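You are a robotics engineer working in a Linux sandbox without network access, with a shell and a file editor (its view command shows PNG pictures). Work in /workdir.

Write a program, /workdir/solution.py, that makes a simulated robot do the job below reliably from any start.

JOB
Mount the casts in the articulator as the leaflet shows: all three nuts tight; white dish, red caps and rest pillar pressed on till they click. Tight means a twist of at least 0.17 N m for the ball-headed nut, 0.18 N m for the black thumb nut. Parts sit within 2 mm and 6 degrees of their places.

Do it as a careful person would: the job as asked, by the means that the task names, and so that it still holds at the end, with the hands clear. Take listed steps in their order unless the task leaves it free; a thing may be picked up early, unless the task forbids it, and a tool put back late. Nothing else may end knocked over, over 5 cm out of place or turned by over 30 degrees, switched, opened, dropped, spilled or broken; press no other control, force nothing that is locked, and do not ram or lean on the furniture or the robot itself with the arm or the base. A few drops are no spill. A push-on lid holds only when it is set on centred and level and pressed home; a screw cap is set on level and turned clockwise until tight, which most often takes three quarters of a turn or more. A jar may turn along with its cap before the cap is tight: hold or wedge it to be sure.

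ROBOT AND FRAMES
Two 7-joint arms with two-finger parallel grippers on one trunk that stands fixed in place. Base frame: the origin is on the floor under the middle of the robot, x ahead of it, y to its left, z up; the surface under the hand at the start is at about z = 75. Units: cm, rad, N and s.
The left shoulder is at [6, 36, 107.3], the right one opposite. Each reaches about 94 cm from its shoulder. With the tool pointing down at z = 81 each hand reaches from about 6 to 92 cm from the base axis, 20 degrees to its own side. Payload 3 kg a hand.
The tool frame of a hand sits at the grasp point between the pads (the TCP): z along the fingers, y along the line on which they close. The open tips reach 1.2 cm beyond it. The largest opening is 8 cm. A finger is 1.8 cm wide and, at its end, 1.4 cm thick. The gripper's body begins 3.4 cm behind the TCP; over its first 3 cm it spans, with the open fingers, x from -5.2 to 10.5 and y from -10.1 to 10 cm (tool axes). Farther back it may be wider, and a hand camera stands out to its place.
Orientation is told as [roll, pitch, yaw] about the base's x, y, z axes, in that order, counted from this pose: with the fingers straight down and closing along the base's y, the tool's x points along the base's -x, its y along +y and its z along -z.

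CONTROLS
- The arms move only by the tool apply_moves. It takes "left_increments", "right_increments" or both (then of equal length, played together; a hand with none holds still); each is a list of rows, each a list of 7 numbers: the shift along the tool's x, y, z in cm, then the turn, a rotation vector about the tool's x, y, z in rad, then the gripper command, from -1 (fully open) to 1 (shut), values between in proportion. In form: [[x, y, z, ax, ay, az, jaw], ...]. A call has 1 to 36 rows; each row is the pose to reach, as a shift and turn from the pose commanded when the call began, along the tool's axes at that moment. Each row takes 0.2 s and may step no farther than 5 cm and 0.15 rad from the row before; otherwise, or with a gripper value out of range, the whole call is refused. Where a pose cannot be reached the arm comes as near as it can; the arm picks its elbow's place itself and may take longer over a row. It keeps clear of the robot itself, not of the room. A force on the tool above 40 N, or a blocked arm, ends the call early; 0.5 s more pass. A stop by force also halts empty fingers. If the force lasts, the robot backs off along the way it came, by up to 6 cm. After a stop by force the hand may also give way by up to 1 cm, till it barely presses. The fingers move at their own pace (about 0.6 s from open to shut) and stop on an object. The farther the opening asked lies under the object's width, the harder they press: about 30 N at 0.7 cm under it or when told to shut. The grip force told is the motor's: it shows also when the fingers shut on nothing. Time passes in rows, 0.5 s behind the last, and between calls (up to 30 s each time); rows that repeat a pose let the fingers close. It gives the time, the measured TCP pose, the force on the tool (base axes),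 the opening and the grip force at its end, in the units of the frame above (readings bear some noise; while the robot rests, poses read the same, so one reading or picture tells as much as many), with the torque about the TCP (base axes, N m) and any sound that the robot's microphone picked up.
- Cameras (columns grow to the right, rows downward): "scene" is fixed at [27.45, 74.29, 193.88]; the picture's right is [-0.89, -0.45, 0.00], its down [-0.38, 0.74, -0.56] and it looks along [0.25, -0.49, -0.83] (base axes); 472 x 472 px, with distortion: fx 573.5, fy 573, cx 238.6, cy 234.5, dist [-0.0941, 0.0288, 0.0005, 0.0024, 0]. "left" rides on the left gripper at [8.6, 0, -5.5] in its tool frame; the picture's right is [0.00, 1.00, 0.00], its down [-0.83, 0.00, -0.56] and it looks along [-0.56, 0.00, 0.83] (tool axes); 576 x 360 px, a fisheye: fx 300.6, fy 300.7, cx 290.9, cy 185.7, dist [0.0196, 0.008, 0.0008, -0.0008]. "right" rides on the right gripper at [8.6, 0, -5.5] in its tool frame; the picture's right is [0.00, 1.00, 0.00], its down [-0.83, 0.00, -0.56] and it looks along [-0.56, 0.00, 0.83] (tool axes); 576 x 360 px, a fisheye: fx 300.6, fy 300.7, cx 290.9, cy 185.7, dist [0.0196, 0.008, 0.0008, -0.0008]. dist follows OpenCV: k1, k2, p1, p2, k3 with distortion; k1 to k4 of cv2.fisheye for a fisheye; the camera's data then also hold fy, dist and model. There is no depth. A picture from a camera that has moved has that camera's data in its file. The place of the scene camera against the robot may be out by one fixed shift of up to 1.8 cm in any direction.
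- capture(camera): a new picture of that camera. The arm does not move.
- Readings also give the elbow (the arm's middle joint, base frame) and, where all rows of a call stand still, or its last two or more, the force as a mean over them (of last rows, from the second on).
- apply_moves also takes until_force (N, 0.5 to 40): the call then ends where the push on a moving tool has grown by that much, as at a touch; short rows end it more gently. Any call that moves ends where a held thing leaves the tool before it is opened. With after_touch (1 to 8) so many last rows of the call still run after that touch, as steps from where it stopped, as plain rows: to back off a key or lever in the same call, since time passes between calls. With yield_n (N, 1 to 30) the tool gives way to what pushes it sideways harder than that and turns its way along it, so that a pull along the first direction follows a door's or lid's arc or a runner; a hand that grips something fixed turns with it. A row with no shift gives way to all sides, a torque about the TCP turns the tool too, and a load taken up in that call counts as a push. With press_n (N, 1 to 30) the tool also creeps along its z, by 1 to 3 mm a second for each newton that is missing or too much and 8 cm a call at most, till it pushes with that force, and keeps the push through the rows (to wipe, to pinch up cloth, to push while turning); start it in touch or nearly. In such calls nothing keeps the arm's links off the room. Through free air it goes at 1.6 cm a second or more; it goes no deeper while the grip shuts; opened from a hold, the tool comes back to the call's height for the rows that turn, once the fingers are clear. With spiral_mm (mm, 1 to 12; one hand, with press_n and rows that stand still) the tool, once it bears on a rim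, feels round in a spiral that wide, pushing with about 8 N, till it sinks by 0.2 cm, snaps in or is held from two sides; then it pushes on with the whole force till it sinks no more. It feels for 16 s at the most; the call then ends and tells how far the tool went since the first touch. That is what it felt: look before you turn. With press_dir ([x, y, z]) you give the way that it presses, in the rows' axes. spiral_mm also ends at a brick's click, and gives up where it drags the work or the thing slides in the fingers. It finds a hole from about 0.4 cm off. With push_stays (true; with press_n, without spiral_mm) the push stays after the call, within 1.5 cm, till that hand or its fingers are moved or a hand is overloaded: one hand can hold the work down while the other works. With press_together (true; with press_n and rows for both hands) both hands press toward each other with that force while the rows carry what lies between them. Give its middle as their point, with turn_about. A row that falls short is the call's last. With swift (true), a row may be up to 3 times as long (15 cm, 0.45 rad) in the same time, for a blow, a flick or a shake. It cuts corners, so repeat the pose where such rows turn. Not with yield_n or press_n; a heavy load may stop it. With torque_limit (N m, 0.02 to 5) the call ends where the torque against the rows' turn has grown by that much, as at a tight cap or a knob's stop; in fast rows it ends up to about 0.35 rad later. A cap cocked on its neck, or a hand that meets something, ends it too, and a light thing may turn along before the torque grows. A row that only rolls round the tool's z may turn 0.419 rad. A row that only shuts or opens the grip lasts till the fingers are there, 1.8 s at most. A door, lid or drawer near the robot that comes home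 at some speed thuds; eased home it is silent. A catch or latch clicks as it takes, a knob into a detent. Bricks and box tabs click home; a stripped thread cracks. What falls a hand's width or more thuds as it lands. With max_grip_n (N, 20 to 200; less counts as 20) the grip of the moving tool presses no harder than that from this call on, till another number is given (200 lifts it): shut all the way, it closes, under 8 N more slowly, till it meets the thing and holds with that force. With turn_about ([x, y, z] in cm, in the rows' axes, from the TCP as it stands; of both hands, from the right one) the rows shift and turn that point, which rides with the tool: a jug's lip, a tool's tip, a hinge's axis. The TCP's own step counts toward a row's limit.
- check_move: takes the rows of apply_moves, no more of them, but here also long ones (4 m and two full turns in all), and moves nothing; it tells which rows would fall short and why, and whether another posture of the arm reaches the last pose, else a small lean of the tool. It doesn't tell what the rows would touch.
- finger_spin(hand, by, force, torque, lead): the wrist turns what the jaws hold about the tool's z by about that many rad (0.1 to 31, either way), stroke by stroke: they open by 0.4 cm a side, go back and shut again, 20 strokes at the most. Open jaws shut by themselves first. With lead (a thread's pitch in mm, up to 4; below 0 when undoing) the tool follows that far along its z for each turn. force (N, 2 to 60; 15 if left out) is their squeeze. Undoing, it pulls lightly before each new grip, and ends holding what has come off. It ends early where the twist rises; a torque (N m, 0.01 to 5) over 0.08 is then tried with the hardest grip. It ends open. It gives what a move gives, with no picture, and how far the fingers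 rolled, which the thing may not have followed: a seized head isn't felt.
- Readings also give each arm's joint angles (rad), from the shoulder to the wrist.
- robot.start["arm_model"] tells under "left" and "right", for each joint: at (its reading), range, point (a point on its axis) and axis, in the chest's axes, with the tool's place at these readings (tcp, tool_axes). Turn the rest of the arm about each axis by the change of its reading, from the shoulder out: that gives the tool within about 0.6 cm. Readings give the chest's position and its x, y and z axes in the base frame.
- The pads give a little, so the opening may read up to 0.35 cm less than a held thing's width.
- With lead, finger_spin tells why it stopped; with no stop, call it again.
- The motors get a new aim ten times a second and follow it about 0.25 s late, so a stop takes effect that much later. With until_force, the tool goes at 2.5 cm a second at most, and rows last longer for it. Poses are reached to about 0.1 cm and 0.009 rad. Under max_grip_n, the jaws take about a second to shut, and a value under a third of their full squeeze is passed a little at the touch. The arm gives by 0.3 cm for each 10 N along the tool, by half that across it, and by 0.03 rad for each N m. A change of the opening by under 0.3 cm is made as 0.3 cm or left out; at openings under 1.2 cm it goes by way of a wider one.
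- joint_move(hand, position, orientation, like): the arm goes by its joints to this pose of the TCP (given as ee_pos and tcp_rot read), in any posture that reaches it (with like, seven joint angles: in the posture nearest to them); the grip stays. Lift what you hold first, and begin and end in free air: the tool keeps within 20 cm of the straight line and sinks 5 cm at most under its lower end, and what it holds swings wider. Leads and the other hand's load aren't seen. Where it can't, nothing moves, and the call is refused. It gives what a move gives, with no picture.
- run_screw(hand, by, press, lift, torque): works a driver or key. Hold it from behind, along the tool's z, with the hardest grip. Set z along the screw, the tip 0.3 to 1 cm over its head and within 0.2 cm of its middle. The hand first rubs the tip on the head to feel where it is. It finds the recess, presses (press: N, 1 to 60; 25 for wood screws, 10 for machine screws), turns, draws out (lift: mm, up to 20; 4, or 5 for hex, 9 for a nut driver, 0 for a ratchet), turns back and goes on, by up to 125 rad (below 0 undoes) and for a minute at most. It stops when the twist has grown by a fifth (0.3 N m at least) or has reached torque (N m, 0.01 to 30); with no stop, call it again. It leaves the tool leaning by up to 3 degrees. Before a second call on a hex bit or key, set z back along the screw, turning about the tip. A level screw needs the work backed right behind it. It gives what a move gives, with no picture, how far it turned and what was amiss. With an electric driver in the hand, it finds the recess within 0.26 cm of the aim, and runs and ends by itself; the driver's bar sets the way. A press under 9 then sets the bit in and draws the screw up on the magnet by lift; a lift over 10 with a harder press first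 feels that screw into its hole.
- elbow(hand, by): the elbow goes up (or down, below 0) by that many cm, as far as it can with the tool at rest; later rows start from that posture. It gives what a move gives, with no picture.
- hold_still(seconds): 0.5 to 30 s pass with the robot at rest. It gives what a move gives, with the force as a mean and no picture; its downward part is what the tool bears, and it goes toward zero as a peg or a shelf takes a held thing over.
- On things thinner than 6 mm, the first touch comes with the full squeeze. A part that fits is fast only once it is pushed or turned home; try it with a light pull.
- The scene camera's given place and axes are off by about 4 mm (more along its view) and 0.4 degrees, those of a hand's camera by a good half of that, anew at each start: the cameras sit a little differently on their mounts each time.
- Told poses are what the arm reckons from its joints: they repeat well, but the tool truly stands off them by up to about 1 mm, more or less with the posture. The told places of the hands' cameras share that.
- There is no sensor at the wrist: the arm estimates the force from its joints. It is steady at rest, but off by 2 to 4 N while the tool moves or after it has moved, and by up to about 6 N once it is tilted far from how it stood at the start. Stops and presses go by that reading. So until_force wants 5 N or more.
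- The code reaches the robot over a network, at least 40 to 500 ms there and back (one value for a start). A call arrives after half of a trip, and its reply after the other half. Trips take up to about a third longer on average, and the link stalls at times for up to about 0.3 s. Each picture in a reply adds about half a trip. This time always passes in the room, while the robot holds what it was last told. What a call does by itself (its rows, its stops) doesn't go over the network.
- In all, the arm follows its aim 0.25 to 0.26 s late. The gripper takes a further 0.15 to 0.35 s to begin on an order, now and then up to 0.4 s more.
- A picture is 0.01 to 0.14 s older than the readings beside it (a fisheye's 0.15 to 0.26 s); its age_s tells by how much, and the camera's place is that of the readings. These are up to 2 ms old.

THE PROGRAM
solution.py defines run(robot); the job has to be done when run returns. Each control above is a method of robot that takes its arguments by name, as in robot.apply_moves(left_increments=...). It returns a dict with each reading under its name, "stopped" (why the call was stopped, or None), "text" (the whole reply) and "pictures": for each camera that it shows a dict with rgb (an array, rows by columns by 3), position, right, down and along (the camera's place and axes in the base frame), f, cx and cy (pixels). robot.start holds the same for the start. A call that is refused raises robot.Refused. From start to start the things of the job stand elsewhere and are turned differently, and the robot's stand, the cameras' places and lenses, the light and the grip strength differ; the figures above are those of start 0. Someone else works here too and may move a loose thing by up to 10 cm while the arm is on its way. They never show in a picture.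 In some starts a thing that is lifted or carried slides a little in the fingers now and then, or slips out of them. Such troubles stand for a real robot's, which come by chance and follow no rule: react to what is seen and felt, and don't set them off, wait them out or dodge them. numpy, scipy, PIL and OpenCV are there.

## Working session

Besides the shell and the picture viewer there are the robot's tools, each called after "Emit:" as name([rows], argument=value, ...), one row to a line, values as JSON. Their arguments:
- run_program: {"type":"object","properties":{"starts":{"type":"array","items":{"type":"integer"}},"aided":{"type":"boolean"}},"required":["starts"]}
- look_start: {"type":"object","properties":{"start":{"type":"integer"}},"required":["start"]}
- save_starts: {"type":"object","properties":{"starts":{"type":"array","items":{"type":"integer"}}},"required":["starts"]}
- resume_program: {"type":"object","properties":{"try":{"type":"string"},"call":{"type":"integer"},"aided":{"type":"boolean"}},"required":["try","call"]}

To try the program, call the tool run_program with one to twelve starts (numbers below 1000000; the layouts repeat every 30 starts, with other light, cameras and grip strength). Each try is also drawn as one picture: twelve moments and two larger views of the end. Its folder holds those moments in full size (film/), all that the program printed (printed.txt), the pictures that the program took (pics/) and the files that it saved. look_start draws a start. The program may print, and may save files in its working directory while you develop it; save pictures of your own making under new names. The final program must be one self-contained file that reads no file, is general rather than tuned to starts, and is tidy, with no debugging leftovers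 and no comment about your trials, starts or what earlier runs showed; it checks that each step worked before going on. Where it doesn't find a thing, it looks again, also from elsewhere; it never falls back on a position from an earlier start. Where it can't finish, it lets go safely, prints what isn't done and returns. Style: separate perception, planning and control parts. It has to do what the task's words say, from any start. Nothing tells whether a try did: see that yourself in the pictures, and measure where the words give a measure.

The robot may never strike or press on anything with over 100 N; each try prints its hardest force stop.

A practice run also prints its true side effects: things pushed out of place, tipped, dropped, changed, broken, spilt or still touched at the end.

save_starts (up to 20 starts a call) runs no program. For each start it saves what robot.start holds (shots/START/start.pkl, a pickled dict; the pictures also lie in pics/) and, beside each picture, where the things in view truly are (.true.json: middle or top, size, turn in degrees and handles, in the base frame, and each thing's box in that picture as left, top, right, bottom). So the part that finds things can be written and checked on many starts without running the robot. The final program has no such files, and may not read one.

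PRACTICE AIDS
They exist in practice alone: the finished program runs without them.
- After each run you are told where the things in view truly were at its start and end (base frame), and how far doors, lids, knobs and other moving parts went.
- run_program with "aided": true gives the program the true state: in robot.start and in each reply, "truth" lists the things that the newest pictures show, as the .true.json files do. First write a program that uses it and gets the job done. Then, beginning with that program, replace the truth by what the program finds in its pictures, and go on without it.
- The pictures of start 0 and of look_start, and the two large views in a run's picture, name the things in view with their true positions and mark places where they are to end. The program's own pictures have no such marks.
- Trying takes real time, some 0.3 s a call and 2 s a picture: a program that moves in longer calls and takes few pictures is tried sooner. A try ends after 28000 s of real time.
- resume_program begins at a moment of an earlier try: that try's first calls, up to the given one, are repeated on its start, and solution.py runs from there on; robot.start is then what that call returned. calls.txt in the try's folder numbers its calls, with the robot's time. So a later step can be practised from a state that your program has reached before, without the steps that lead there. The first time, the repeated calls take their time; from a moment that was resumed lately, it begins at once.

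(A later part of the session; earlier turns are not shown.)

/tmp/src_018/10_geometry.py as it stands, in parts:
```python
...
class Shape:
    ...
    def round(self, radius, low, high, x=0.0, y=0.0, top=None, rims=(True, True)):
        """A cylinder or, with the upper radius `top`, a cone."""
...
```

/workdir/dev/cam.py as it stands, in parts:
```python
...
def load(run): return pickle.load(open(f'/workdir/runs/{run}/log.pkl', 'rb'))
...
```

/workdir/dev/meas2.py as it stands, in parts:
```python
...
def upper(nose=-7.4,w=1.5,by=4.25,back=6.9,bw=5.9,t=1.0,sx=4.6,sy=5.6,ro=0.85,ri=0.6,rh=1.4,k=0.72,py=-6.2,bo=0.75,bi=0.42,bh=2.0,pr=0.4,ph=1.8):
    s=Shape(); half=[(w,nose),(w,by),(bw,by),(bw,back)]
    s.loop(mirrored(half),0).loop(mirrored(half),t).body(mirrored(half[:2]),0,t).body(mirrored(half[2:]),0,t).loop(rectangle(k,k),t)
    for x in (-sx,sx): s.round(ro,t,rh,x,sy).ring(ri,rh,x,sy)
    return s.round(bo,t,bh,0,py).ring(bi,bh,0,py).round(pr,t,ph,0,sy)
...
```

Emit:
run_program(starts=[182,183,185,186,189,190,193,195,198,200,203,206])

```text
start 182: the program ran to its end; ended at 1458 s after 558 calls; force stops 0; side effects: none; picture: runs/029_start182/film.png
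truly, at the start (base frame, cm): lower articulator frame middle [67.6, 7.6, 76.5], turned -78.0 degrees; square post middle [70.4, 41.7, 80.2], turned -90.0 degrees; square post middle [70.3, 35.2, 80.2], turned -90.0 degrees; cross brace middle [70.2, 27.2, 77.0], turned -90.0 degrees; blue mounting plate middle [74.2, 52.2, 75.8], turned 67.0 degrees; yellow mounted cast middle [60.5, 32.8, 77.6], turned -90.0 degrees; red wax bite middle [56.9, 23.6, 76.3], turned 17.0 degrees; blue mounted cast middle [89.9, 39.2, 77.1], turned -2.0 degrees; orange mounting plate middle [44.2, 10.3, 76.4], turned -62.0 degrees; upper articulator frame middle [62.3, -12.9, 77.7], turned -100.0 degrees; incisal pin middle [72.5, -30.5, 82.1], turned -90.0 degrees; ball-headed nut middle [54.9, -38.7, 76.4], turned 153.0 degrees; ball-headed nut middle [46.7, -7.6, 77.2], turned -16.0 degrees; black thumb nut middle [54.2, 12.7, 75.6], turned 148.0 degrees; white incisal dish middle [46.1, 1.6, 75.7], turned 31.0 degrees; red joint cap middle [75.4, -10.8, 76.5], turned 70.0 degrees
truly, at the end (base frame, cm): lower articulator frame middle [59.9, 4.0, 76.5], turned -79.0 degrees; square post middle [66.5, 0.6, 81.0], turned -84.0 degrees; square post middle [64.8, 9.6, 81.0], turned 6.0 degrees; cross brace middle [65.7, 5.2, 84.0], turned -79.0 degrees; blue mounting plate middle [60.1, 4.0, 77.4], turned 101.0 degrees; yellow mounted cast middle [59.9, 3.9, 79.4], turned -78.0 degrees; red wax bite middle [59.6, 3.9, 81.4], turned -78.0 degrees; blue mounted cast middle [59.8, 3.9, 83.7], turned -77.0 degrees; orange mounting plate middle [60.1, 4.0, 86.7], turned -77.0 degrees; upper articulator frame middle [59.8, 4.0, 87.3], turned -79.0 degrees; incisal pin middle [53.9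, 2.8, 84.1], turned 115.0 degrees; ball-headed nut middle [66.5, 0.6, 85.8], turned -136.0 degrees; ball-headed nut middle [64.8, 9.6, 85.8], turned 97.0 degrees; black thumb nut middle [60.1, 4.0, 87.9], turned -33.0 degrees; white incisal dish middle [54.1, 2.8, 77.3], turned -158.0 degrees; red joint cap middle [64.7, 9.6, 88.0], turned 53.0 degrees
Trying again: the blue cast has moved.
The casts are mounted.

start 183: the program ran to its end; ended at 1416 s after 567 calls; force stops 0; side effects: none; picture: runs/029_start183/film.png
truly, at the start (base frame, cm): lower articulator frame middle [64.6, 8.6, 76.5], turned -80.0 degrees; square post middle [72.5, 43.0, 80.2], turned -90.0 degrees; square post middle [72.5, 36.5, 80.2], turned -90.0 degrees; cross brace middle [72.5, 28.5, 77.0], turned -90.0 degrees; blue mounting plate middle [89.9, 38.7, 75.8], turned -175.0 degrees; yellow mounted cast middle [62.7, 34.0, 77.6], turned -90.0 degrees; red wax bite middle [49.6, 21.0, 76.3], turned 80.0 degrees; blue mounted cast middle [58.1, 55.1, 77.1], turned -88.0 degrees; orange mounting plate middle [45.1, 6.8, 76.4], turned 11.0 degrees; upper articulator frame middle [68.9, -15.1, 77.6], turned -111.0 degrees; incisal pin middle [72.5, -30.5, 82.1], turned -90.0 degrees; ball-headed nut middle [64.0, -41.7, 76.4], turned 77.0 degrees; ball-headed nut middle [83.1, -30.1, 76.4], turned -70.0 degrees; black thumb nut middle [52.6, -24.2, 76.4], turned 101.0 degrees; white incisal dish middle [56.8, -33.0, 76.5], turned 5.0 degrees; red joint cap middle [52.0, 7.8, 75.7], turned -88.0 degrees
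truly, at the end (base frame, cm): lower articulator frame middle [57.8, 7.0, 76.5], turned -80.0 degrees; square post middle [64.3, 3.5, 81.0], turned -84.0 degrees; square post middle [62.7, 12.5, 81.0], turned 6.0 degrees; cross brace middle [63.6, 8.0, 84.0], turned -80.0 degrees; blue mounting plate middle [58.0, 7.0, 77.4], turned -78.0 degrees; yellow mounted cast middle [57.8, 6.9, 79.4], turned -78.0 degrees; red wax bite middle [57.5, 6.9, 81.4], turned -79.0 degrees; blue mounted cast middle [57.7, 6.9, 83.7], turned -79.0 degrees; orange mounting plate middle [58.0, 7.0, 86.7], turned 10.0 degrees; upper articulator frame middle [57.7, 6.9, 87.3], turned -79.0 degrees; incisal pin middle [51.9, 5.8, 84.1], turned 133.0 degrees; ball-headed nut middle [64.3, 3.5, 85.8], turned 147.0 degrees; ball-headed nut middle [62.7, 12.5, 85.8], turned 111.0 degrees; black thumb nut middle [58.0, 7.0, 87.9], turned 124.0 degrees; white incisal dish middle [51.9, 5.9, 77.3], turned -108.0 degrees; red joint cap middle [64.3, 3.4, 88.0], turned 116.0 degrees
The casts are mounted.

start 185: the program ran to its end; ended at 1540 s after 571 calls; force stops 0; side effects: none; picture: runs/029_start185/film.png
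truly, at the start (base frame, cm): lower articulator frame middle [56.0, 1.1, 76.5], turned -103.0 degrees; square post middle [62.5, 38.0, 80.2], turned -90.0 degrees; square post middle [62.5, 31.5, 80.2], turned -90.0 degrees; cross brace middle [62.5, 23.5, 77.0], turned -90.0 degrees; blue mounting plate middle [34.7, 35.9, 76.6], turned 45.0 degrees; yellow mounted cast middle [52.7, 29.0, 77.6], turned -90.0 degrees; red wax bite middle [40.4, 21.2, 76.3], turned 126.0 degrees; blue mounted cast middle [36.2, 9.6, 77.1], turned 60.0 degrees; orange mounting plate middle [37.5, -2.7, 76.4], turned -99.0 degrees; upper articulator frame middle [68.9, -26.8, 76.7], turned 89.0 degrees; incisal pin middle [62.5, -35.5, 82.1], turned -90.0 degrees; ball-headed nut middle [39.2, -43.4, 76.4], turned 117.0 degrees; ball-headed nut middle [67.1, -46.9, 76.4], turned -5.0 degrees; black thumb nut middle [45.7, -23.6, 76.4], turned 164.0 degrees; white incisal dish middle [33.1, -26.3, 75.7], turned 26.0 degrees; red joint cap middle [70.0, -16.3, 75.7], turned 48.0 degrees
truly, at the end (base frame, cm): lower articulator frame middle [56.0, 1.1, 76.5], turned -103.0 degrees; square post middle [60.6, -4.7, 81.0], turned -108.0 degrees; square post middle [62.8, 4.2, 81.0], turned -18.0 degrees; cross brace middle [61.7, -0.2, 84.0], turned -103.0 degrees; blue mounting plate middle [56.2, 1.0, 77.4], turned 167.0 degrees; yellow mounted cast middle [56.0, 1.1, 79.4], turned -103.0 degrees; red wax bite middle [55.7, 1.2, 81.4], turned -103.0 degrees; blue mounted cast middle [55.9, 1.2, 83.7], turned -103.0 degrees; orange mounting plate middle [56.2, 1.1, 86.7], turned 78.0 degrees; upper articulator frame middle [55.9, 1.1, 87.3], turned -103.0 degrees; incisal pin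 middle [50.1, 2.5, 84.1], turned 82.0 degrees; ball-headed nut middle [62.7, 4.2, 85.8], turned 162.0 degrees; ball-headed nut middle [60.6, -4.7, 85.8], turned 38.0 degrees; black thumb nut middle [56.2, 1.1, 87.9], turned -153.0 degrees; white incisal dish middle [50.2, 2.5, 77.3], turned -49.0 degrees; red joint cap middle [62.6, 4.3, 88.0], turned 39.0 degrees
Trying again: the fingers met something over the white dish.
Trying again: the upper frame has moved.
The casts are mounted.

start 186: the simulator could not run this start; take another

start 189: the program ran to its end; ended at 1354 s after 536 calls; force stops 0; side effects: none; picture: runs/029_start189/film.png
truly, at the start (base frame, cm): lower articulator frame middle [65.3, -2.9, 76.5], turned -84.0 degrees; square post middle [70.7, 32.5, 80.2], turned -90.0 degrees; square post middle [70.7, 26.0, 80.2], turned -90.0 degrees; cross brace middle [70.6, 18.0, 77.0], turned -90.0 degrees; blue mounting plate middle [53.5, 19.8, 76.6], turned -90.0 degrees; yellow mounted cast middle [60.9, 23.5, 77.6], turned -90.0 degrees; red wax bite middle [46.0, -9.5, 75.5], turned 127.0 degrees; blue mounted cast middle [49.1, 0.2, 77.1], turned 36.0 degrees; orange mounting plate middle [52.4, 37.0, 77.2], turned 65.0 degrees; upper articulator frame middle [84.1, -38.7, 76.3], turned 113.0 degrees; incisal pin middle [72.5, -40.5, 82.1], turned -90.0 degrees; ball-headed nut middle [41.6, -39.0, 76.4], turned 100.0 degrees; ball-headed nut middle [41.3, -32.6, 76.4], turned 138.0 degrees; black thumb nut middle [55.1, -43.1, 76.4], turned 69.0 degrees; white incisal dish middle [47.3, -41.1, 76.5], turned 106.0 degrees; red joint cap middle [68.7, -51.6, 75.7], turned 177.0 degrees
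truly, at the end (base frame, cm): lower articulator frame middle [62.9, 0.0, 76.5], turned -84.0 degrees; square post middle [69.2, -3.9, 81.0], turned 1.0 degrees; square post middle [68.2, 5.2, 81.0], turned 2.0 degrees; cross brace middle [68.7, 0.7, 84.0], turned -83.0 degrees; blue mounting plate middle [63.1, 0.0, 77.4], turned -173.0 degrees; yellow mounted cast middle [62.9, 0.0, 79.4], turned -82.0 degrees; red wax bite middle [62.6, 0.0, 81.4], turned -82.0 degrees; blue mounted cast middle [62.8, 0.0, 83.7], turned -82.0 degrees; orange mounting plate middle [63.0, 0.1, 86.7], turned 98.0 degrees; upper articulator frame middle [62.7, 0.0, 87.3], turned -84.0 degrees; incisal pin middle [56.8, -0.7, 84.1], turned 157.0 degrees; ball-headed nut middle [69.1, -3.9, 85.8], turned -165.0 degrees; ball-headed nut middle [68.2, 5.2, 85.8], turned 171.0 degrees; black thumb nut middle [63.0, 0.1, 87.9], turned -121.0 degrees; white incisal dish middle [57.0, -0.6, 77.3], turned 9.0 degrees; red joint cap middle [69.1, -4.0, 88.0], turned 144.0 degrees
The casts are mounted.

start 190: the program ran to its end; ended at 1219 s after 451 calls; force stops 0; side effects: none; picture: runs/029_start190/film.png
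truly, at the start (base frame, cm): lower articulator frame middle [65.7, 9.4, 76.5], turned -80.0 degrees; square post middle [72.3, 46.9, 80.2], turned -89.0 degrees; square post middle [72.4, 40.4, 80.2], turned -89.0 degrees; cross brace middle [72.5, 32.4, 77.0], turned -89.0 degrees; blue mounting plate middle [86.4, 41.7, 75.8], turned 97.0 degrees; yellow mounted cast middle [62.7, 37.8, 77.6], turned -89.0 degrees; red wax bite middle [65.3, 49.4, 76.3], turned -39.0 degrees; blue mounted cast middle [43.3, 43.7, 77.6], turned -149.0 degrees; orange mounting plate middle [52.4, 26.0, 77.2], turned 106.0 degrees; upper articulator frame middle [67.2, -10.7, 77.3], turned -46.0 degrees; incisal pin middle [72.5, -30.5, 82.1], turned -90.0 degrees; ball-headed nut middle [71.9, -23.9, 77.2], turned 24.0 degrees; ball-headed nut middle [45.9, -13.2, 77.2], turned -136.0 degrees; black thumb nut middle [63.9, -34.0, 76.4], turned 161.0 degrees; white incisal dish middle [49.2, -39.1, 75.7], turned 55.0 degrees; red joint cap middle [69.0, -42.4, 75.7], turned -145.0 degrees
truly, at the end (base frame, cm): lower articulator frame middle [57.9, 5.8, 76.5], turned -79.0 degrees; square post middle [64.5, 2.3, 81.0], turned 6.0 degrees; square post middle [62.8, 11.4, 81.0], turned 6.0 degrees; cross brace middle [63.6, 6.9, 84.0], turned -79.0 degrees; blue mounting plate middle [58.1, 5.8, 77.4], turned 99.0 degrees; yellow mounted cast middle [57.8, 5.8, 79.4], turned -80.0 degrees; red wax bite middle [57.6, 5.7, 81.4], turned -80.0 degrees; blue mounted cast middle [57.7, 5.8, 83.7], turned -79.0 degrees; orange mounting plate middle [58.0, 5.8, 86.7], turned 100.0 degrees; upper articulator frame middle [57.8, 5.7, 87.3], turned -80.0 degrees; incisal pin middle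 [72.5, -30.5, 82.1], turned -90.0 degrees; ball-headed nut middle [64.5, 2.3, 85.8], turned 132.0 degrees; ball-headed nut middle [62.8, 11.4, 85.8], turned -133.0 degrees; black thumb nut middle [63.9, -34.0, 76.4], turned 161.0 degrees; white incisal dish middle [52.0, 4.7, 77.3], turned -32.0 degrees; red joint cap middle [69.0, -42.4, 75.7], turned -145.0 degrees
Trying again: the left arm stopped on its way (stopped in row 8 (left hand): the held thing left the tool; the commanded pose is now the measured one).
Trying again: the right arm stopped on its way (stopped in row 3 (right hand): the held thing left the tool; the commanded pose is now the measured one).
Trying again: the upper frame is not where it was.
Stopped: the upper frame was not found. Not done: upper frame, pin, thumb nut, rest pillar, red cap, red cap.

start 193: the program ran to its end; ended at 1610 s after 565 calls; force stops 0; side effects: none; picture: runs/029_start193/film.png
truly, at the start (base frame, cm): lower articulator frame middle [69.9, 7.4, 76.5], turned -98.0 degrees; square post middle [76.8, 42.0, 80.2], turned -92.0 degrees; square post middle [76.6, 35.5, 80.2], turned -92.0 degrees; cross brace middle [76.3, 27.5, 77.0], turned -92.0 degrees; blue mounting plate middle [94.0, 39.4, 75.8], turned -89.0 degrees; yellow mounted cast middle [66.8, 33.4, 77.6], turned -92.0 degrees; red wax bite middle [66.1, 50.4, 75.9], turned 107.0 degrees; blue mounted cast middle [49.9, 43.8, 77.9], turned 99.0 degrees; orange mounting plate middle [64.1, 22.1, 77.2], turned -177.0 degrees; upper articulator frame middle [73.0, -10.6, 77.4], turned 69.0 degrees; incisal pin middle [77.5, -30.5, 82.1], turned -90.0 degrees; ball-headed nut middle [67.1, -41.7, 76.4], turned -29.0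 degrees; ball-headed nut middle [79.9, -26.4, 77.2], turned -1.0 degrees; black thumb nut middle [51.0, -27.5, 76.5], turned 116.0 degrees; white incisal dish middle [86.9, -31.7, 75.7], turned -160.0 degrees; red joint cap middle [60.5, -33.7, 76.5], turned 103.0 degrees
truly, at the end (base frame, cm): lower articulator frame middle [58.6, 5.1, 76.5], turned -99.0 degrees; square post middle [63.6, -0.3, 81.0], turned -14.0 degrees; square post middle [65.0, 8.8, 81.0], turned -14.0 degrees; cross brace middle [64.3, 4.2, 84.0], turned -99.0 degrees; blue mounting plate middle [58.8, 5.1, 77.4], turned 82.0 degrees; yellow mounted cast middle [58.5, 5.2, 79.4], turned -99.0 degrees; red wax bite middle [58.3, 5.2, 81.4], turned -99.0 degrees; blue mounted cast middle [58.5, 5.2, 83.7], turned -98.0 degrees; orange mounting plate middle [58.7, 5.2, 86.7], turned -97.0 degrees; upper articulator frame middle [58.4, 5.2, 87.3], turned -99.0 degrees; incisal pin middle [52.6, 6.1, 84.1], turned 155.0 degrees; ball-headed nut middle [63.6, -0.3, 85.8], turned 42.0 degrees; ball-headed nut middle [65.0, 8.8, 85.8], turned 21.0 degrees; black thumb nut middle [58.7, 5.2, 87.9], turned -6.0 degrees; white incisal dish middle [52.7, 6.1, 77.3], turned 8.0 degrees; red joint cap middle [63.5, -0.3, 88.0], turned 93.0 degrees
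The casts are mounted.

start 195: the simulator could not run this start; take another

start 198: the program ran to its end; ended at 1527 s after 521 calls; force stops 0; side effects: none; picture: runs/029_start198/film.png
truly, at the start (base frame, cm): lower articulator frame middle [71.8, 7.8, 76.5], turned -75.0 degrees; square post middle [78.4, 42.4, 80.2], turned -93.0 degrees; square post middle [78.1, 35.9, 80.2], turned -93.0 degrees; cross brace middle [77.6, 27.9, 77.0], turned -93.0 degrees; blue mounting plate middle [68.4, 48.9, 76.4], turned -107.0 degrees; yellow mounted cast middle [68.2, 33.9, 77.6], turned -93.0 degrees; red wax bite middle [48.8, 32.1, 76.1], turned 41.0 degrees; blue mounted cast middle [51.3, 22.0, 77.9], turned -72.0 degrees; orange mounting plate middle [68.0, 25.6, 77.2], turned 119.0 degrees; upper articulator frame middle [88.0, -26.1, 76.0], turned 85.0 degrees; incisal pin middle [76.3, -28.6, 82.1], turned -93.0 degrees; ball-headed nut middle [51.6, -24.9, 77.2], turned 94.0 degrees; ball-headed nut middle [55.1, -41.3, 76.4], turned 40.0 degrees; black thumb nut middle [69.9, -28.9, 76.4], turned -92.0 degrees; white incisal dish middle [50.7, 2.2, 75.7], turned -29.0 degrees; red joint cap middle [64.2, -33.2, 76.2], turned -19.0 degrees
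truly, at the end (base frame, cm): lower articulator frame middle [55.7, 9.0, 76.5], turned -90.0 degrees; square post middle [61.6, 4.4, 81.0], turned -4.0 degrees; square post middle [61.6, 13.6, 81.0], turned -4.0 degrees; cross brace middle [61.6, 9.0, 84.0], turned -89.0 degrees; blue mounting plate middle [56.0, 8.9, 77.4], turned 179.0 degrees; yellow mounted cast middle [55.7, 8.9, 79.4], turned -90.0 degrees; red wax bite middle [55.5, 9.0, 81.4], turned -90.0 degrees; blue mounted cast middle [55.6, 9.0, 83.7], turned -90.0 degrees; orange mounting plate middle [55.9, 9.0, 86.7], turned -90.0 degrees; upper articulator frame middle [55.6, 9.0, 87.3], turned -90.0 degrees; incisal pin middle [49.7, 9.0, 84.1], turned 169.0 degrees; ball-headed nut middle [61.5, 13.6, 85.8], turned 165.0 degrees; ball-headed nut middle [61.6, 4.4, 85.8], turned 135.0 degrees; black thumb nut middle [55.9, 9.0, 87.9], turned 81.0 degrees; white incisal dish middle [49.8, 8.9, 77.3], turned -116.0 degrees; red joint cap middle [61.5, 4.4, 88.0], turned -105.0 degrees
The casts are mounted.

start 200: the program ran to its end; ended at 1672 s after 676 calls; force stops 0; side effects: none; picture: runs/029_start200/film.png
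truly, at the start (base frame, cm): lower articulator frame middle [66.0, -4.5, 76.5], turned -97.0 degrees; square post middle [77.5, 33.0, 80.2], turned -90.0 degrees; square post middle [77.5, 26.5, 80.2], turned -90.0 degrees; cross brace middle [77.5, 18.5, 77.0], turned -90.0 degrees; blue mounting plate middle [87.8, 34.9, 75.8], turned -28.0 degrees; yellow mounted cast middle [67.7, 24.0, 77.6], turned -90.0 degrees; red wax bite middle [48.8, 33.8, 76.2], turned 167.0 degrees; blue mounted cast middle [51.4, -5.2, 77.1], turned -50.0 degrees; orange mounting plate middle [60.4, 43.1, 76.4], turned 39.0 degrees; upper articulator frame middle [71.2, -21.1, 77.6], turned -104.0 degrees; incisal pin middle [77.3, -38.0, 82.1], turned -89.0 degrees; ball-headed nut middle [92.6, -36.8, 76.4], turned 92.0 degrees; ball-headed nut middle [72.5, -42.0, 77.2], turned 96.0 degrees; black thumb nut middle [48.9, -34.0, 76.3], turned 129.0 degrees; white incisal dish middle [73.3, -50.2, 75.7], turned -162.0 degrees; red joint cap middle [58.0, -21.1, 76.5], turned 76.0 degrees
truly, at the end (base frame, cm): lower articulator frame middle [63.0, 0.0, 76.5], turned -97.0 degrees; square post middle [68.3, -5.3, 81.0], turned -12.0 degrees; square post middle [69.4, 3.9, 81.0], turned -11.0 degrees; cross brace middle [68.8, -0.6, 84.0], turned -97.0 degrees; blue mounting plate middle [63.2, 0.0, 77.4], turned -6.0 degrees; yellow mounted cast middle [63.0, 0.0, 79.4], turned -96.0 degrees; red wax bite middle [62.7, 0.0, 81.4], turned -96.0 degrees; blue mounted cast middle [62.9, 0.0, 83.7], turned -96.0 degrees; orange mounting plate middle [63.1, 0.0, 86.7], turned 175.0 degrees; upper articulator frame middle [62.9, 0.0, 87.3], turned -97.0 degrees; incisal pin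 middle [57.0, 0.7, 84.1], turned -81.0 degrees; ball-headed nut middle [68.3, -5.3, 85.8], turned -125.0 degrees; black thumb nut middle [63.1, 0.0, 87.9], turned -174.0 degrees; white incisal dish middle [57.1, 0.7, 77.3], turned 69.0 degrees; red joint cap middle [69.3, 3.9, 88.0], turned -104.0 degrees; red joint cap middle [68.2, -5.2, 88.0], turned -21.0 degrees
Trying again: the white dish has moved.
Trying again: the hands had no room to move the ball-headed nut.
Trying again: the left arm stopped on its way (stopped in row 17 (left hand): the held thing left the tool; the commanded pose is now the measured one).
The casts are mounted.

start 203: the program ran to its end; ended at 3554 s after 1314 calls; force stops 0; side effects: none; picture: runs/029_start203/film.png
truly, at the start (base frame, cm): lower articulator frame middle [49.7, -3.3, 76.5], turned -86.0 degrees; square post middle [56.4, 32.6, 80.2], turned -88.0 degrees; square post middle [56.6, 26.1, 80.2], turned -88.0 degrees; cross brace middle [56.9, 18.1, 77.0], turned -88.0 degrees; blue mounting plate middle [56.3, 47.5, 75.8], turned 129.0 degrees; yellow mounted cast middle [47.0, 23.3, 77.6], turned -88.0 degrees; red wax bite middle [38.5, 10.5, 76.3], turned 13.0 degrees; blue mounted cast middle [31.2, 18.5, 77.9], turned 114.0 degrees; orange mounting plate middle [34.4, 36.2, 77.2], turned 155.0 degrees; upper articulator frame middle [67.6, -40.7, 76.3], turned 161.0 degrees; incisal pin middle [57.5, -40.5, 82.1], turned -90.0 degrees; ball-headed nut middle [30.0, -35.8, 77.2], turned -144.0 degrees; ball-headed nut middle [56.2, -47.3, 76.4], turned -110.0 degrees; black thumb nut middle [26.9, -22.1, 75.6], turned -78.0 degrees; white incisal dish middle [36.7, -45.4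, 76.3], turned 22.0 degrees; red joint cap middle [59.8, -16.3, 76.2], turned 100.0 degrees
truly, at the end (base frame, cm): lower articulator frame middle [49.7, -3.3, 76.5], turned -86.0 degrees; square post middle [55.9, -7.5, 81.0], turned -90.0 degrees; square post middle [55.2, 1.7, 81.0], turned 0.0 degrees; cross brace middle [55.5, -2.8, 84.0], turned -85.0 degrees; blue mounting plate middle [49.9, -3.3, 77.4], turned -84.0 degrees; yellow mounted cast middle [49.6, -3.3, 79.4], turned -84.0 degrees; red wax bite middle [49.4, -3.3, 81.4], turned -84.0 degrees; blue mounted cast middle [49.6, -3.3, 83.7], turned -84.0 degrees; orange mounting plate middle [49.8, -3.2, 86.7], turned -174.0 degrees; upper articulator frame middle [49.6, -3.3, 87.3], turned -86.0 degrees; incisal pin middle [43.6, -3.7, 84.1], turned -98.0 degrees; ball-headed nut middle [55.2, 1.7, 85.8], turned 72.0 degrees; ball-headed nut middle [55.8, -7.5, 85.8], turned -12.0 degrees; black thumb nut middle [49.8, -3.2, 87.9], turned 4.0 degrees; white incisal dish middle [43.8, -3.8, 77.3], turned 141.0 degrees; red joint cap middle [55.8, -7.5, 88.0], turned 5.0 degrees
Trying again: the white dish could not be turned upright.
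Trying again: the white dish could not be turned upright.
Trying again: the white dish could not be turned upright.
Trying again: the white dish could not be turned upright.
Trying again: the white dish could not be turned upright.
Trying again: the white dish could not be turned upright.
Trying again: the white dish could not be turned upright.
The casts are mounted.

start 206: the program ran to its end; ended at 1494 s after 553 calls; force stops 0; side effects: none; picture: runs/029_start206/film.png
truly, at the start (base frame, cm): lower articulator frame middle [61.6, 6.7, 76.5], turned -93.0 degrees; square post middle [64.6, 46.6, 80.2], turned -83.0 degrees; square post middle [65.4, 40.2, 80.2], turned -83.0 degrees; cross brace middle [66.3, 32.2, 77.0], turned -83.0 degrees; blue mounting plate middle [65.2, 18.3, 75.8], turned -175.0 degrees; yellow mounted cast middle [56.0, 36.6, 77.6], turned -83.0 degrees; red wax bite middle [46.3, 29.2, 76.3], turned 168.0 degrees; blue mounted cast middle [62.4, 53.1, 77.5], turned -152.0 degrees; orange mounting plate middle [81.6, 34.4, 76.4], turned 63.0 degrees; upper articulator frame middle [66.2, -16.4, 77.6], turned 8.0 degrees; incisal pin middle [67.7, -28.5, 82.1], turned -87.0 degrees; ball-headed nut middle [50.6, 6.8, 76.4], turned -20.0 degrees; ball-headed nut middle [54.3, -37.9, 76.4], turned 90.0 degrees; black thumb nut middle [39.8, -19.6, 76.4], turned -160.0 degrees; white incisal dish middle [44.0, 5.2, 75.7], turned -179.0 degrees; red joint cap middle [48.8, -33.2, 76.5], turned 12.0 degrees
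truly, at the end (base frame, cm): lower articulator frame middle [50.1, 14.0, 76.5], turned -94.0 degrees; square post middle [55.6, 9.0, 81.0], turned -8.0 degrees; square post middle [56.2, 18.2, 81.0], turned -98.0 degrees; cross brace middle [55.9, 13.6, 84.0], turned -93.0 degrees; blue mounting plate middle [50.3, 14.0, 77.4], turned -3.0 degrees; yellow mounted cast middle [50.0, 14.0, 79.4], turned -93.0 degrees; red wax bite middle [49.8, 14.0, 81.4], turned -94.0 degrees; blue mounted cast middle [50.0, 14.1, 83.7], turned -94.0 degrees; orange mounting plate middle [50.3, 14.0, 86.7], turned 87.0 degrees; upper articulator frame middle [50.0, 14.0, 87.3], turned -94.0 degrees; incisal pin middle [44.1, 14.4, 84.1], turned 162.0 degrees; ball-headed nut middle [56.2, 18.2, 85.8], turned -57.0 degrees; ball-headed nut middle [55.6, 9.0, 85.8], turned 121.0 degrees; black thumb nut middle [50.3, 14.0, 87.9], turned -28.0 degrees; white incisal dish middle [44.1, 14.4, 77.3], turned -99.0 degrees; red joint cap middle [55.5, 9.1, 88.0], turned -19.0 degrees
The casts are mounted.
```

View /workdir/runs/029_start190/film.png

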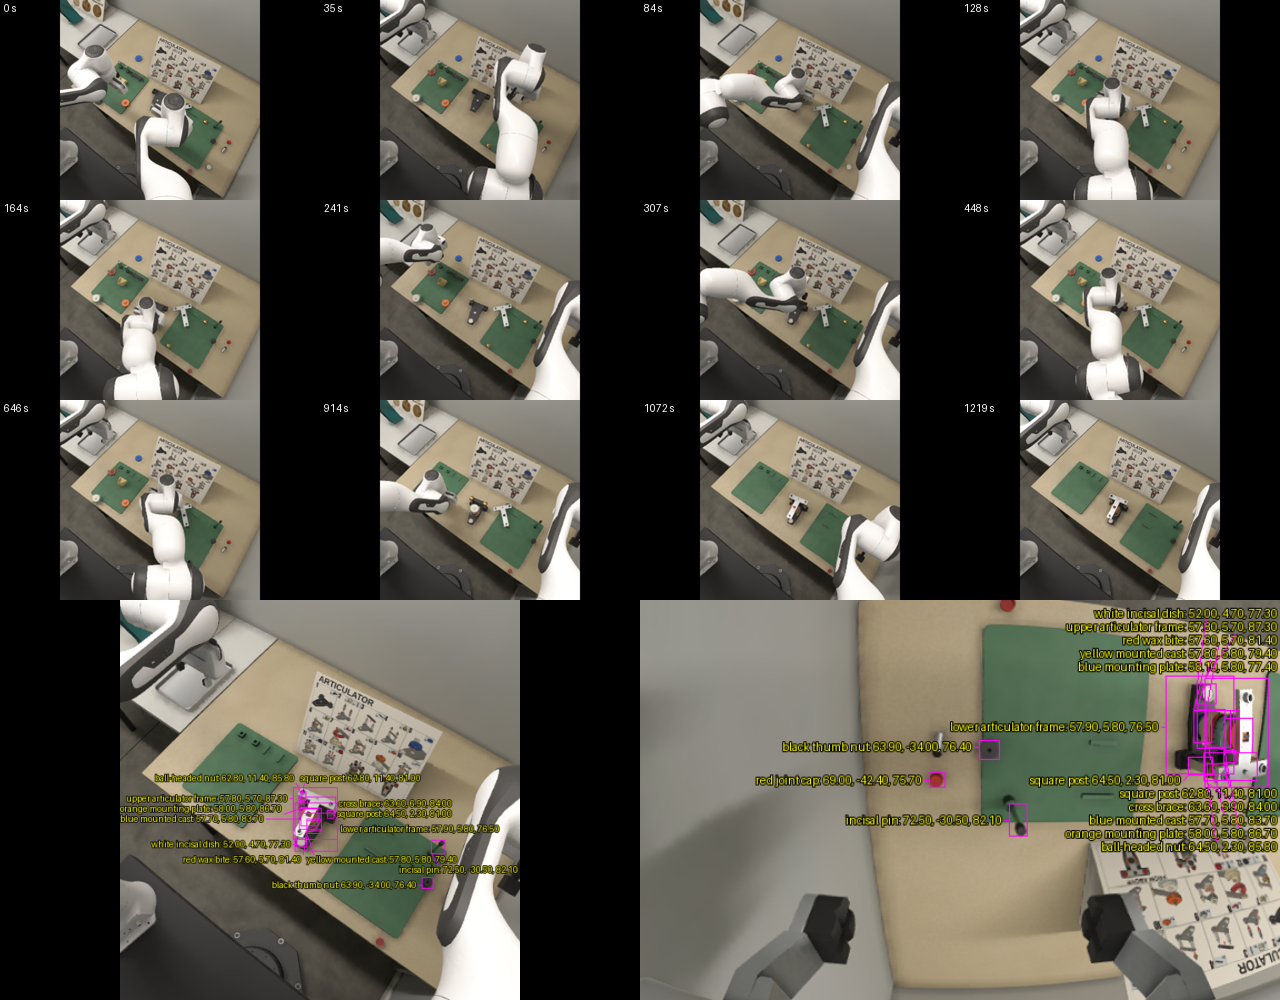

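```bash
cd /workdir; cat > dev/pl.py <<'E'
import glob,json,sys
d='/workdir/runs/'+sys.argv[1]; a,b=int(sys.argv[2]),int(sys.argv[3])
L=[l.split() for l in open(d+'/calls.txt')]
caps=[l for l in L if l[3]=='capture']
pics=sorted(glob.glob(d+'/pics/*.json'),key=lambda p:int(p.split('/')[-1].split('_')[0]))[3:]
pm={int(c[0]):p for c,p in zip(caps,pics)}
prev=0; row=''
for l in L:
    n=int(l[0]); t=float(l[1])
    if a<=n<b:
        if n in pm:
            j=json.load(open(pm[n])); print(row,'|',n,t,pm[n].split('/')[-1],[round(x) for x in j['position']],[round(x,1) for x in j['along']]); row=''
        else: row+=f"{t-prev:.1f}{'' if l[3]=='apply_moves' else l[3][0].upper()} "
    prev=t
E
python3 dev/pl.py 029_start203 40 200; echo; python3 dev/pl.py 029_start190 345 400; sed -n 150,308p src/80_handler.py
```

```text
 | 40 99.5 052_left.json [45, -10, 94] [0.3, 0.5, -0.8]
7.3 5.1  | 43 112.3 056_right.json [29, -46, 88] [0.6, 0.0, -0.8]
3.8  | 45 116.5 059_right.json [35, -38, 88] [0.1, -0.5, -0.8]
9.3  | 47 126.2 062_right.json [37, -50, 89] [-0.1, 0.1, -1.0]
1.8 1.3 1.9 2.1 1.3 4.4 2.4 1.9 1.7 6.8  | 58 152.2 076_right.json [36, -23, 89] [0.5, 0.1, -0.8]
3.7  | 60 156.3 078_right.json [44, -28, 89] [0.0, 0.6, -0.8]
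6.1  | 62 162.9 081_right.json [44, -21, 91] [0.2, -0.3, -1.0]
1.9 1.3 2.1 1.9 1.3 3.7 2.3 1.9 1.7 4.3  | 73 185.8 094_right.json [47, -29, 88] [0.3, 0.5, -0.8]
3.7  | 75 189.9 096_right.json [44, -20, 88] [0.5, -0.2, -0.8]
10.4  | 77 200.7 099_right.json [61, -24, 80] [-0.9, 0.2, -0.4]
2.0 1.4 1.7 1.9 1.3 5.4 2.4 1.7 1.7 6.0  | 88 226.6 112_right.json [46, -26, 89] [0.4, 0.4, -0.8]
3.7  | 90 230.7 114_right.json [55, -27, 89] [-0.3, 0.5, -0.8]
6.2  | 92 237.2 116_right.json [52, -21, 91] [-0.0, -0.3, -1.0]
1.9 1.3 2.1 2.0 1.3 4.5 2.3 1.8 1.7 5.0  | 103 261.4 129_right.json [47, -29, 88] [0.3, 0.5, -0.8]
3.8  | 105 265.6 131_right.json [44, -20, 88] [0.5, -0.1, -0.8]
5.3 2.0J 1.7J 6.7  | 110 281.6 137_right.json [61, -25, 80] [-0.9, 0.3, -0.4]
2.3 1.2 1.7 1.9 1.5 1.6 1.9J 1.7J 4.9 2.5 1.7 1.6 6.2  | 124 312.6 153_right.json [46, -26, 89] [0.4, 0.4, -0.8]
3.7  | 126 316.7 155_right.json [55, -27, 89] [-0.3, 0.5, -0.8]
6.0  | 128 323.1 158_right.json [51, -20, 91] [0.0, -0.3, -1.0]
1.9 1.3 2.1 2.1 1.3 4.7 2.5 1.9 1.7 4.3  | 139 347.3 170_right.json [47, -29, 88] [0.3, 0.5, -0.8]
3.7  | 141 351.4 172_right.json [44, -20, 88] [0.5, -0.1, -0.8]
5.4 1.9J 1.7J 6.9  | 146 367.8 178_right.json [61, -24, 80] [-0.9, 0.2, -0.4]
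2.1 1.3 1.7 2.0 1.2 1.6 1.8J 1.6J 5.2 2.3 1.9 1.7 5.2  | 160 397.9 193_right.json [46, -26, 89] [0.4, 0.4, -0.8]
3.7  | 162 401.9 196_right.json [55, -27, 89] [-0.3, 0.5, -0.8]
5.3  | 164 407.6 198_right.json [51, -21, 91] [-0.0, -0.3, -1.0]
1.8 1.3 2.1 1.9 1.3 4.6 2.3 1.7 1.8 4.7  | 175 431.5 210_right.json [47, -29, 88] [0.3, 0.5, -0.8]
3.7  | 177 435.7 212_right.json [44, -20, 88] [0.5, -0.1, -0.8]
4.1 1.9J 1.7J 6.9  | 182 450.7 218_right.json [62, -24, 80] [-0.9, 0.2, -0.4]
2.2 1.3 1.7 2.1 1.3 1.6 1.6J 1.7J 5.2 2.4 1.9 1.7 5.7  | 196 481.5 233_right.json [46, -26, 89] [0.4, 0.4, -0.8]
3.7  | 198 485.6 235_right.json [55, -27, 89] [-0.3, 0.5, -0.8]

1.9 1.2 3.8  | 348 975.3 395_right.json [51, 4, 98] [0.6, 0.1, -0.8]
1.7 1.5 1.9 1.4 8.7 5.5  | 355 996.3 402_left.json [66, 20, 90] [-0.4, -0.7, -0.7]
3.2  | 357 999.8 404_left.json [54, 22, 90] [0.2, -0.7, -0.7]
7.0  | 359 1007.2 406_left.json [71, 28, 99] [-0.4, -0.7, -0.7]
3.3  | 361 1010.8 408_left.json [52, 28, 102] [0.1, -0.5, -0.8]
7.0  | 363 1018.1 411_left.json [62, 0, 95] [-0.3, -0.5, -0.8]
1.5 1.9J 3.3  | 367 1025.1 415_left.json [48, -2, 95] [0.4, -0.4, -0.8]
7.1  | 369 1032.5 417_left.json [66, 7, 106] [-0.3, -0.5, -0.8]
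3.7  | 371 1036.6 419_left.json [42, 3, 106] [0.4, -0.4, -0.8]
7.7  | 373 1044.6 421_left.json [32, 34, 113] [0.3, 0.0, -0.9]
2.9  | 375 1047.8 423_left.json [48, 34, 113] [0.3, 0.0, -0.9]
2.7  | 377 1050.9 425_left.json [63, 34, 113] [0.3, 0.0, -0.9]
3.4  | 379 1054.7 427_left.json [63, 11, 113] [0.3, 0.0, -0.9]
2.6  | 381 1057.7 429_left.json [48, 11, 113] [0.3, 0.0, -0.9]
3.0  | 383 1061.0 431_left.json [32, 11, 113] [0.3, 0.0, -0.9]
4.9 3.4  | 386 1069.7 434_right.json [32, -34, 113] [0.3, 0.0, -0.9]
2.8  | 388 1072.8 437_right.json [48, -34, 113] [0.3, 0.0, -0.9]
2.7  | 390 1075.8 439_right.json [63, -34, 113] [0.3, 0.0, -0.9]
3.5  | 392 1079.6 441_right.json [63, -11, 113] [0.3, 0.0, -0.9]
2.7  | 394 1082.7 443_right.json [48, -11, 113] [0.3, 0.0, -0.9]
2.8  | 396 1085.8 445_right.json [32, -11, 113] [0.3, 0.0, -0.9]
10.2 3.3  | 399 1099.7 448_left.json [39, 31, 113] [0.3, 0.2, -0.9]
            if fit.score < 0.6 * FITTING or shows_hollow(step.kind, flipped(step.kind, fit.pose), [picture]):
                raise Setback(f'the {step.kind.name} has turned in the fingers')
            load.hold = inverse(picture.tool) @ fit.pose
            if gap_between(load.hold, gripped)[0] > 0.25:
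                gripped = load.hold
            seen.append(picture.masked(step.kind.shape, fit.pose))
            if not self.lookout.track(seen, self.scene.seat_of(step)):
                lifts, seen = [high + 10, high, step.entry + 0.9], []
            elif gap_between(before, frame.pose)[0] > 1.0:
                lifts, seen = [high, step.entry + 0.9], []
            elif not lifts:
                return
        frame.rating = 0.0
        raise Setback('the articulator is not where it was')

    def insert(self, step):
        """Brings the load into its seat, or onto its thread, where the fingers still hold it."""
        load, arm = self.load, self.load.move.arm
        turned = squared(inverse(self.scene.frame.pose) @ load.move.target, 0.0)
        turned[:3, 3] = 0
        for shift in (0.0, 0.0, 0.15, -0.15):
            self.sight(step, turned)
            if step.twist and tilt_of(load.hold @ pose_at([0, 0, 0], DOWN)) > 5 * DEG:
                raise Setback(f'the {step.kind.name} sits askew in the fingers')
            goal = shifted(self.tool_for(step, turned), shift * unit(arm.pose[:3, 0] * [1, 1, 0]))
            arm.hover(shifted(goal, UP * (step.entry + 0.3)))
            arm.clicked = False
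            arm.lower(shifted(goal, -0.4 * UP), step=0.2 if step.entry < 3 else 0.35)
            self.check_grip()
            if self.height_over(step) < step.entry + 0.35 if step.twist else self.feel_home(step):
                return Fitting(step, load.part, arm, self.scene.place_of(step) @ turned, arm.yaw)
            arm.go([shifted(arm.pose, UP * (step.entry + 1.5 - self.height_over(step)))], step=1.0)
        raise Setback(f'the {step.kind.name} did not go into its place')

    def feel_home(self, step):
        """Works a load that has stopped short down into its seat. Returns whether it is there."""
        arm, limit = self.load.move.arm, self.SEATED + 0.1 * step.clicks
        for _ in range(3):
            height = self.height_over(step)
            if height > limit and not arm.clicked:
                arm.press(10, [arm.aim] * 3, spiral_mm=3)
            if self.height_over(step) > height - 0.15:
                break
        return arm.clicked or self.height_over(step) <= limit


class Fastener:
    """Presses, screws and rights parts that sit in the articulator."""

    THREAD_PITCH = 0.125
    NUT_LEVEL = 1.75        # of the TCP over a nut's place: the fingertips stay clear of what the nut clamps
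    ROCKING = 6 * DEG       # of the upper frame, when its hinge end is pressed
    SPIN_HOLD = 66.0        # squeeze times width, in N cm: the pads slip on a nut soon after it is tight

    def __init__(self, scene):
        self.scene = scene

    def over(self, fitting, height, turned=0.0):
        """The tool on the part's axis, this far over its place."""
        return tool_pose(apply(self.scene.frame.pose @ fitting.place, height * UP), fitting.yaw + turned)

    def across(self, arm, place, bearing):
        """The tool at a place of the articulator, with its pads closing along a bearing of the lower frame."""
        frame = self.scene.frame.pose
        tools = np.array([tool_pose(apply(frame, place), yaw_of(frame) + bearing + side * np.pi / 2) for side in (1, -1)])
        return tools[np.argmin(arm.kinematics.strain(tools) + 0.1 * np.abs(arm.kinematics.estimate(tools)[1] - arm.joints[6]))]

    def come_to(self, arm, tool, opening):
        arm.aim_jaws(opening)
        arm.travel(shifted(tool, 3.5 * UP), obstacles_of(self.scene))
        arm.settle(tool)

    def twist(self, arm, tool, width, *angles):
        """Grips a part at this pose, turns it through these anticlockwise angles and lets go. Returns whether the pads met it."""
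        self.come_to(arm, tool, width + 1.2)
        arm.set_jaws(0.0, max_grip_n=200)
        met = width / 3 < arm.opening < width + 0.45
        if met:
            stations = [turned_about(arm.aim, about_z(angle), tool[:3, 3]) for angle in angles]
            for station in stations:
                arm.follow([station], spin=0.05, rest=1)
        arm.set_jaws(max(width, arm.opening) + RELEASE_SPARE)
        arm.rise(3.5)
        return met

    def press_home(self, fitting):
        """Pushes harder and harder till the part clicks; the last push is the hardest that the arm allows.

        The upper frame rocks backward under the push, so the hand leans along with it.
        """
        arm, frame = fitting.arm, self.scene.frame.pose
        for force, lean in ((20, 0), (25, self.ROCKING * (fitting.step.seat is UPPER)), (30, 0)):
            if not arm.clicked:
                leaning = turned_about(arm.aim, turn(-lean * frame[:3, 0]), apply(frame, fitting.step.place))
                arm.press(force, [blend(arm.aim, leaning, min(row / 3, 1)) for row in range(1, 9)])
        if not arm.clicked:
            arm.lower(shifted(arm.pose, -2.0 * UP), step=0.06, force=33)
        fitting.fast = arm.clicked

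    def poke_home(self, fitting):
        """The same with the shut fingertips on top of the part."""
        arm, top = fitting.arm, fitting.step.kind.shape.corners[:, 2].max() + FINGERTIP
        self.come_to(arm, self.over(fitting, top + fitting.step.entry + 0.5), 0.0)
        if arm.lower(self.over(fitting, top - 1.0)):
            self.press_home(fitting)
        arm.rise(4.5)

    def start_thread(self, fitting):
        """Turns the nut that the fingers hold under a light push, so that the thread takes it."""
        arm, axis = fitting.arm, self.over(fitting, 0.0)[:3, 3]
        arm.press(7, [arm.aim] * 3)
        angles = [*np.linspace(0, FIRST_TURN, 26)[1:], FIRST_TURN]
        arm.press(7, [turned_about(arm.aim, about_z(-angle), axis) for angle in angles], torque_limit=0.3)

    def restart_thread(self, fitting):
        """Turns a nut that the thread has not taken back, and starts it anew."""
        arm, height, width = fitting.arm, fitting.step.entry + 1.1, fitting.step.kind.grips[0].width
        self.come_to(arm, self.over(fitting, height, -FIRST_TURN), width + 1.2)
        arm.set_jaws(0.0, max_grip_n=200)
        arm.follow([self.over(fitting, height, angle) for angle in np.linspace(-FIRST_TURN, 0, 3)])
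        self.start_thread(fitting)
        arm.set_jaws(width + RELEASE_SPARE)
        arm.rise(4.5)

    def screw_down(self, fitting):
        """Spins a nut that is started on its thread till its twist is well over what is asked.

        Weak pads slip before that; the last rounds then make sure of a smaller margin.
        """
        arm, step, tool = fitting.arm, fitting.step, self.over(fitting, self.NUT_LEVEL)
        width = step.kind.grips[0].width
        self.come_to(arm, tool, width + 1.2)
        for margin in (1.45, 1.45, 1.45, 1.3, 1.1, 1.1):
            arm.settle(tool)
            stopped = arm.spin(4 * np.pi, self.SPIN_HOLD / width, margin * step.twist, self.THREAD_PITCH)
            if stopped:
                break
        fitting.fast = 'torque' in (stopped or '')
        arm.set_jaws(width + 1.2)
        arm.rise(5.0)

    def square_plate(self, fitting):
        """Undoes the thumb nut a little, and turns back the orange plate, which the thread drags to the end of its play.

        The nut may take the plate along as it comes loose, so the plate goes nearly to the other end and then a little back.
        """
        arm, plate = fitting.arm, apply(self.scene.mounted_part(ORANGE_PLATE).pose, 1.35 * UP)
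        fitting.fast = False
        fitting.squared = (
            self.twist(arm, self.over(fitting, self.NUT_LEVEL - 0.15, -1.5), THUMB_NUT.grips[0].width, 50 * DEG)
            and self.twist(arm, self.across(arm, plate, 0.0), ORANGE_PLATE.grips[0].width, 11 * DEG, 7 * DEG))
        if not fitting.squared:
            raise Setback('the orange plate could not be set square')

    def plumb(self, arm, step):
        """Sets the pin upright in its guide: the pads square its head one way, then the other. Returns whether they met it."""
        grip = step.kind.grips[0]
        head = apply(self.scene.place_of(step), grip.point) + 0.45 * UP
        return all(self.twist(arm, self.across(arm, head, bearing), grip.width) for bearing in (np.pi / 2, 0.0))
```

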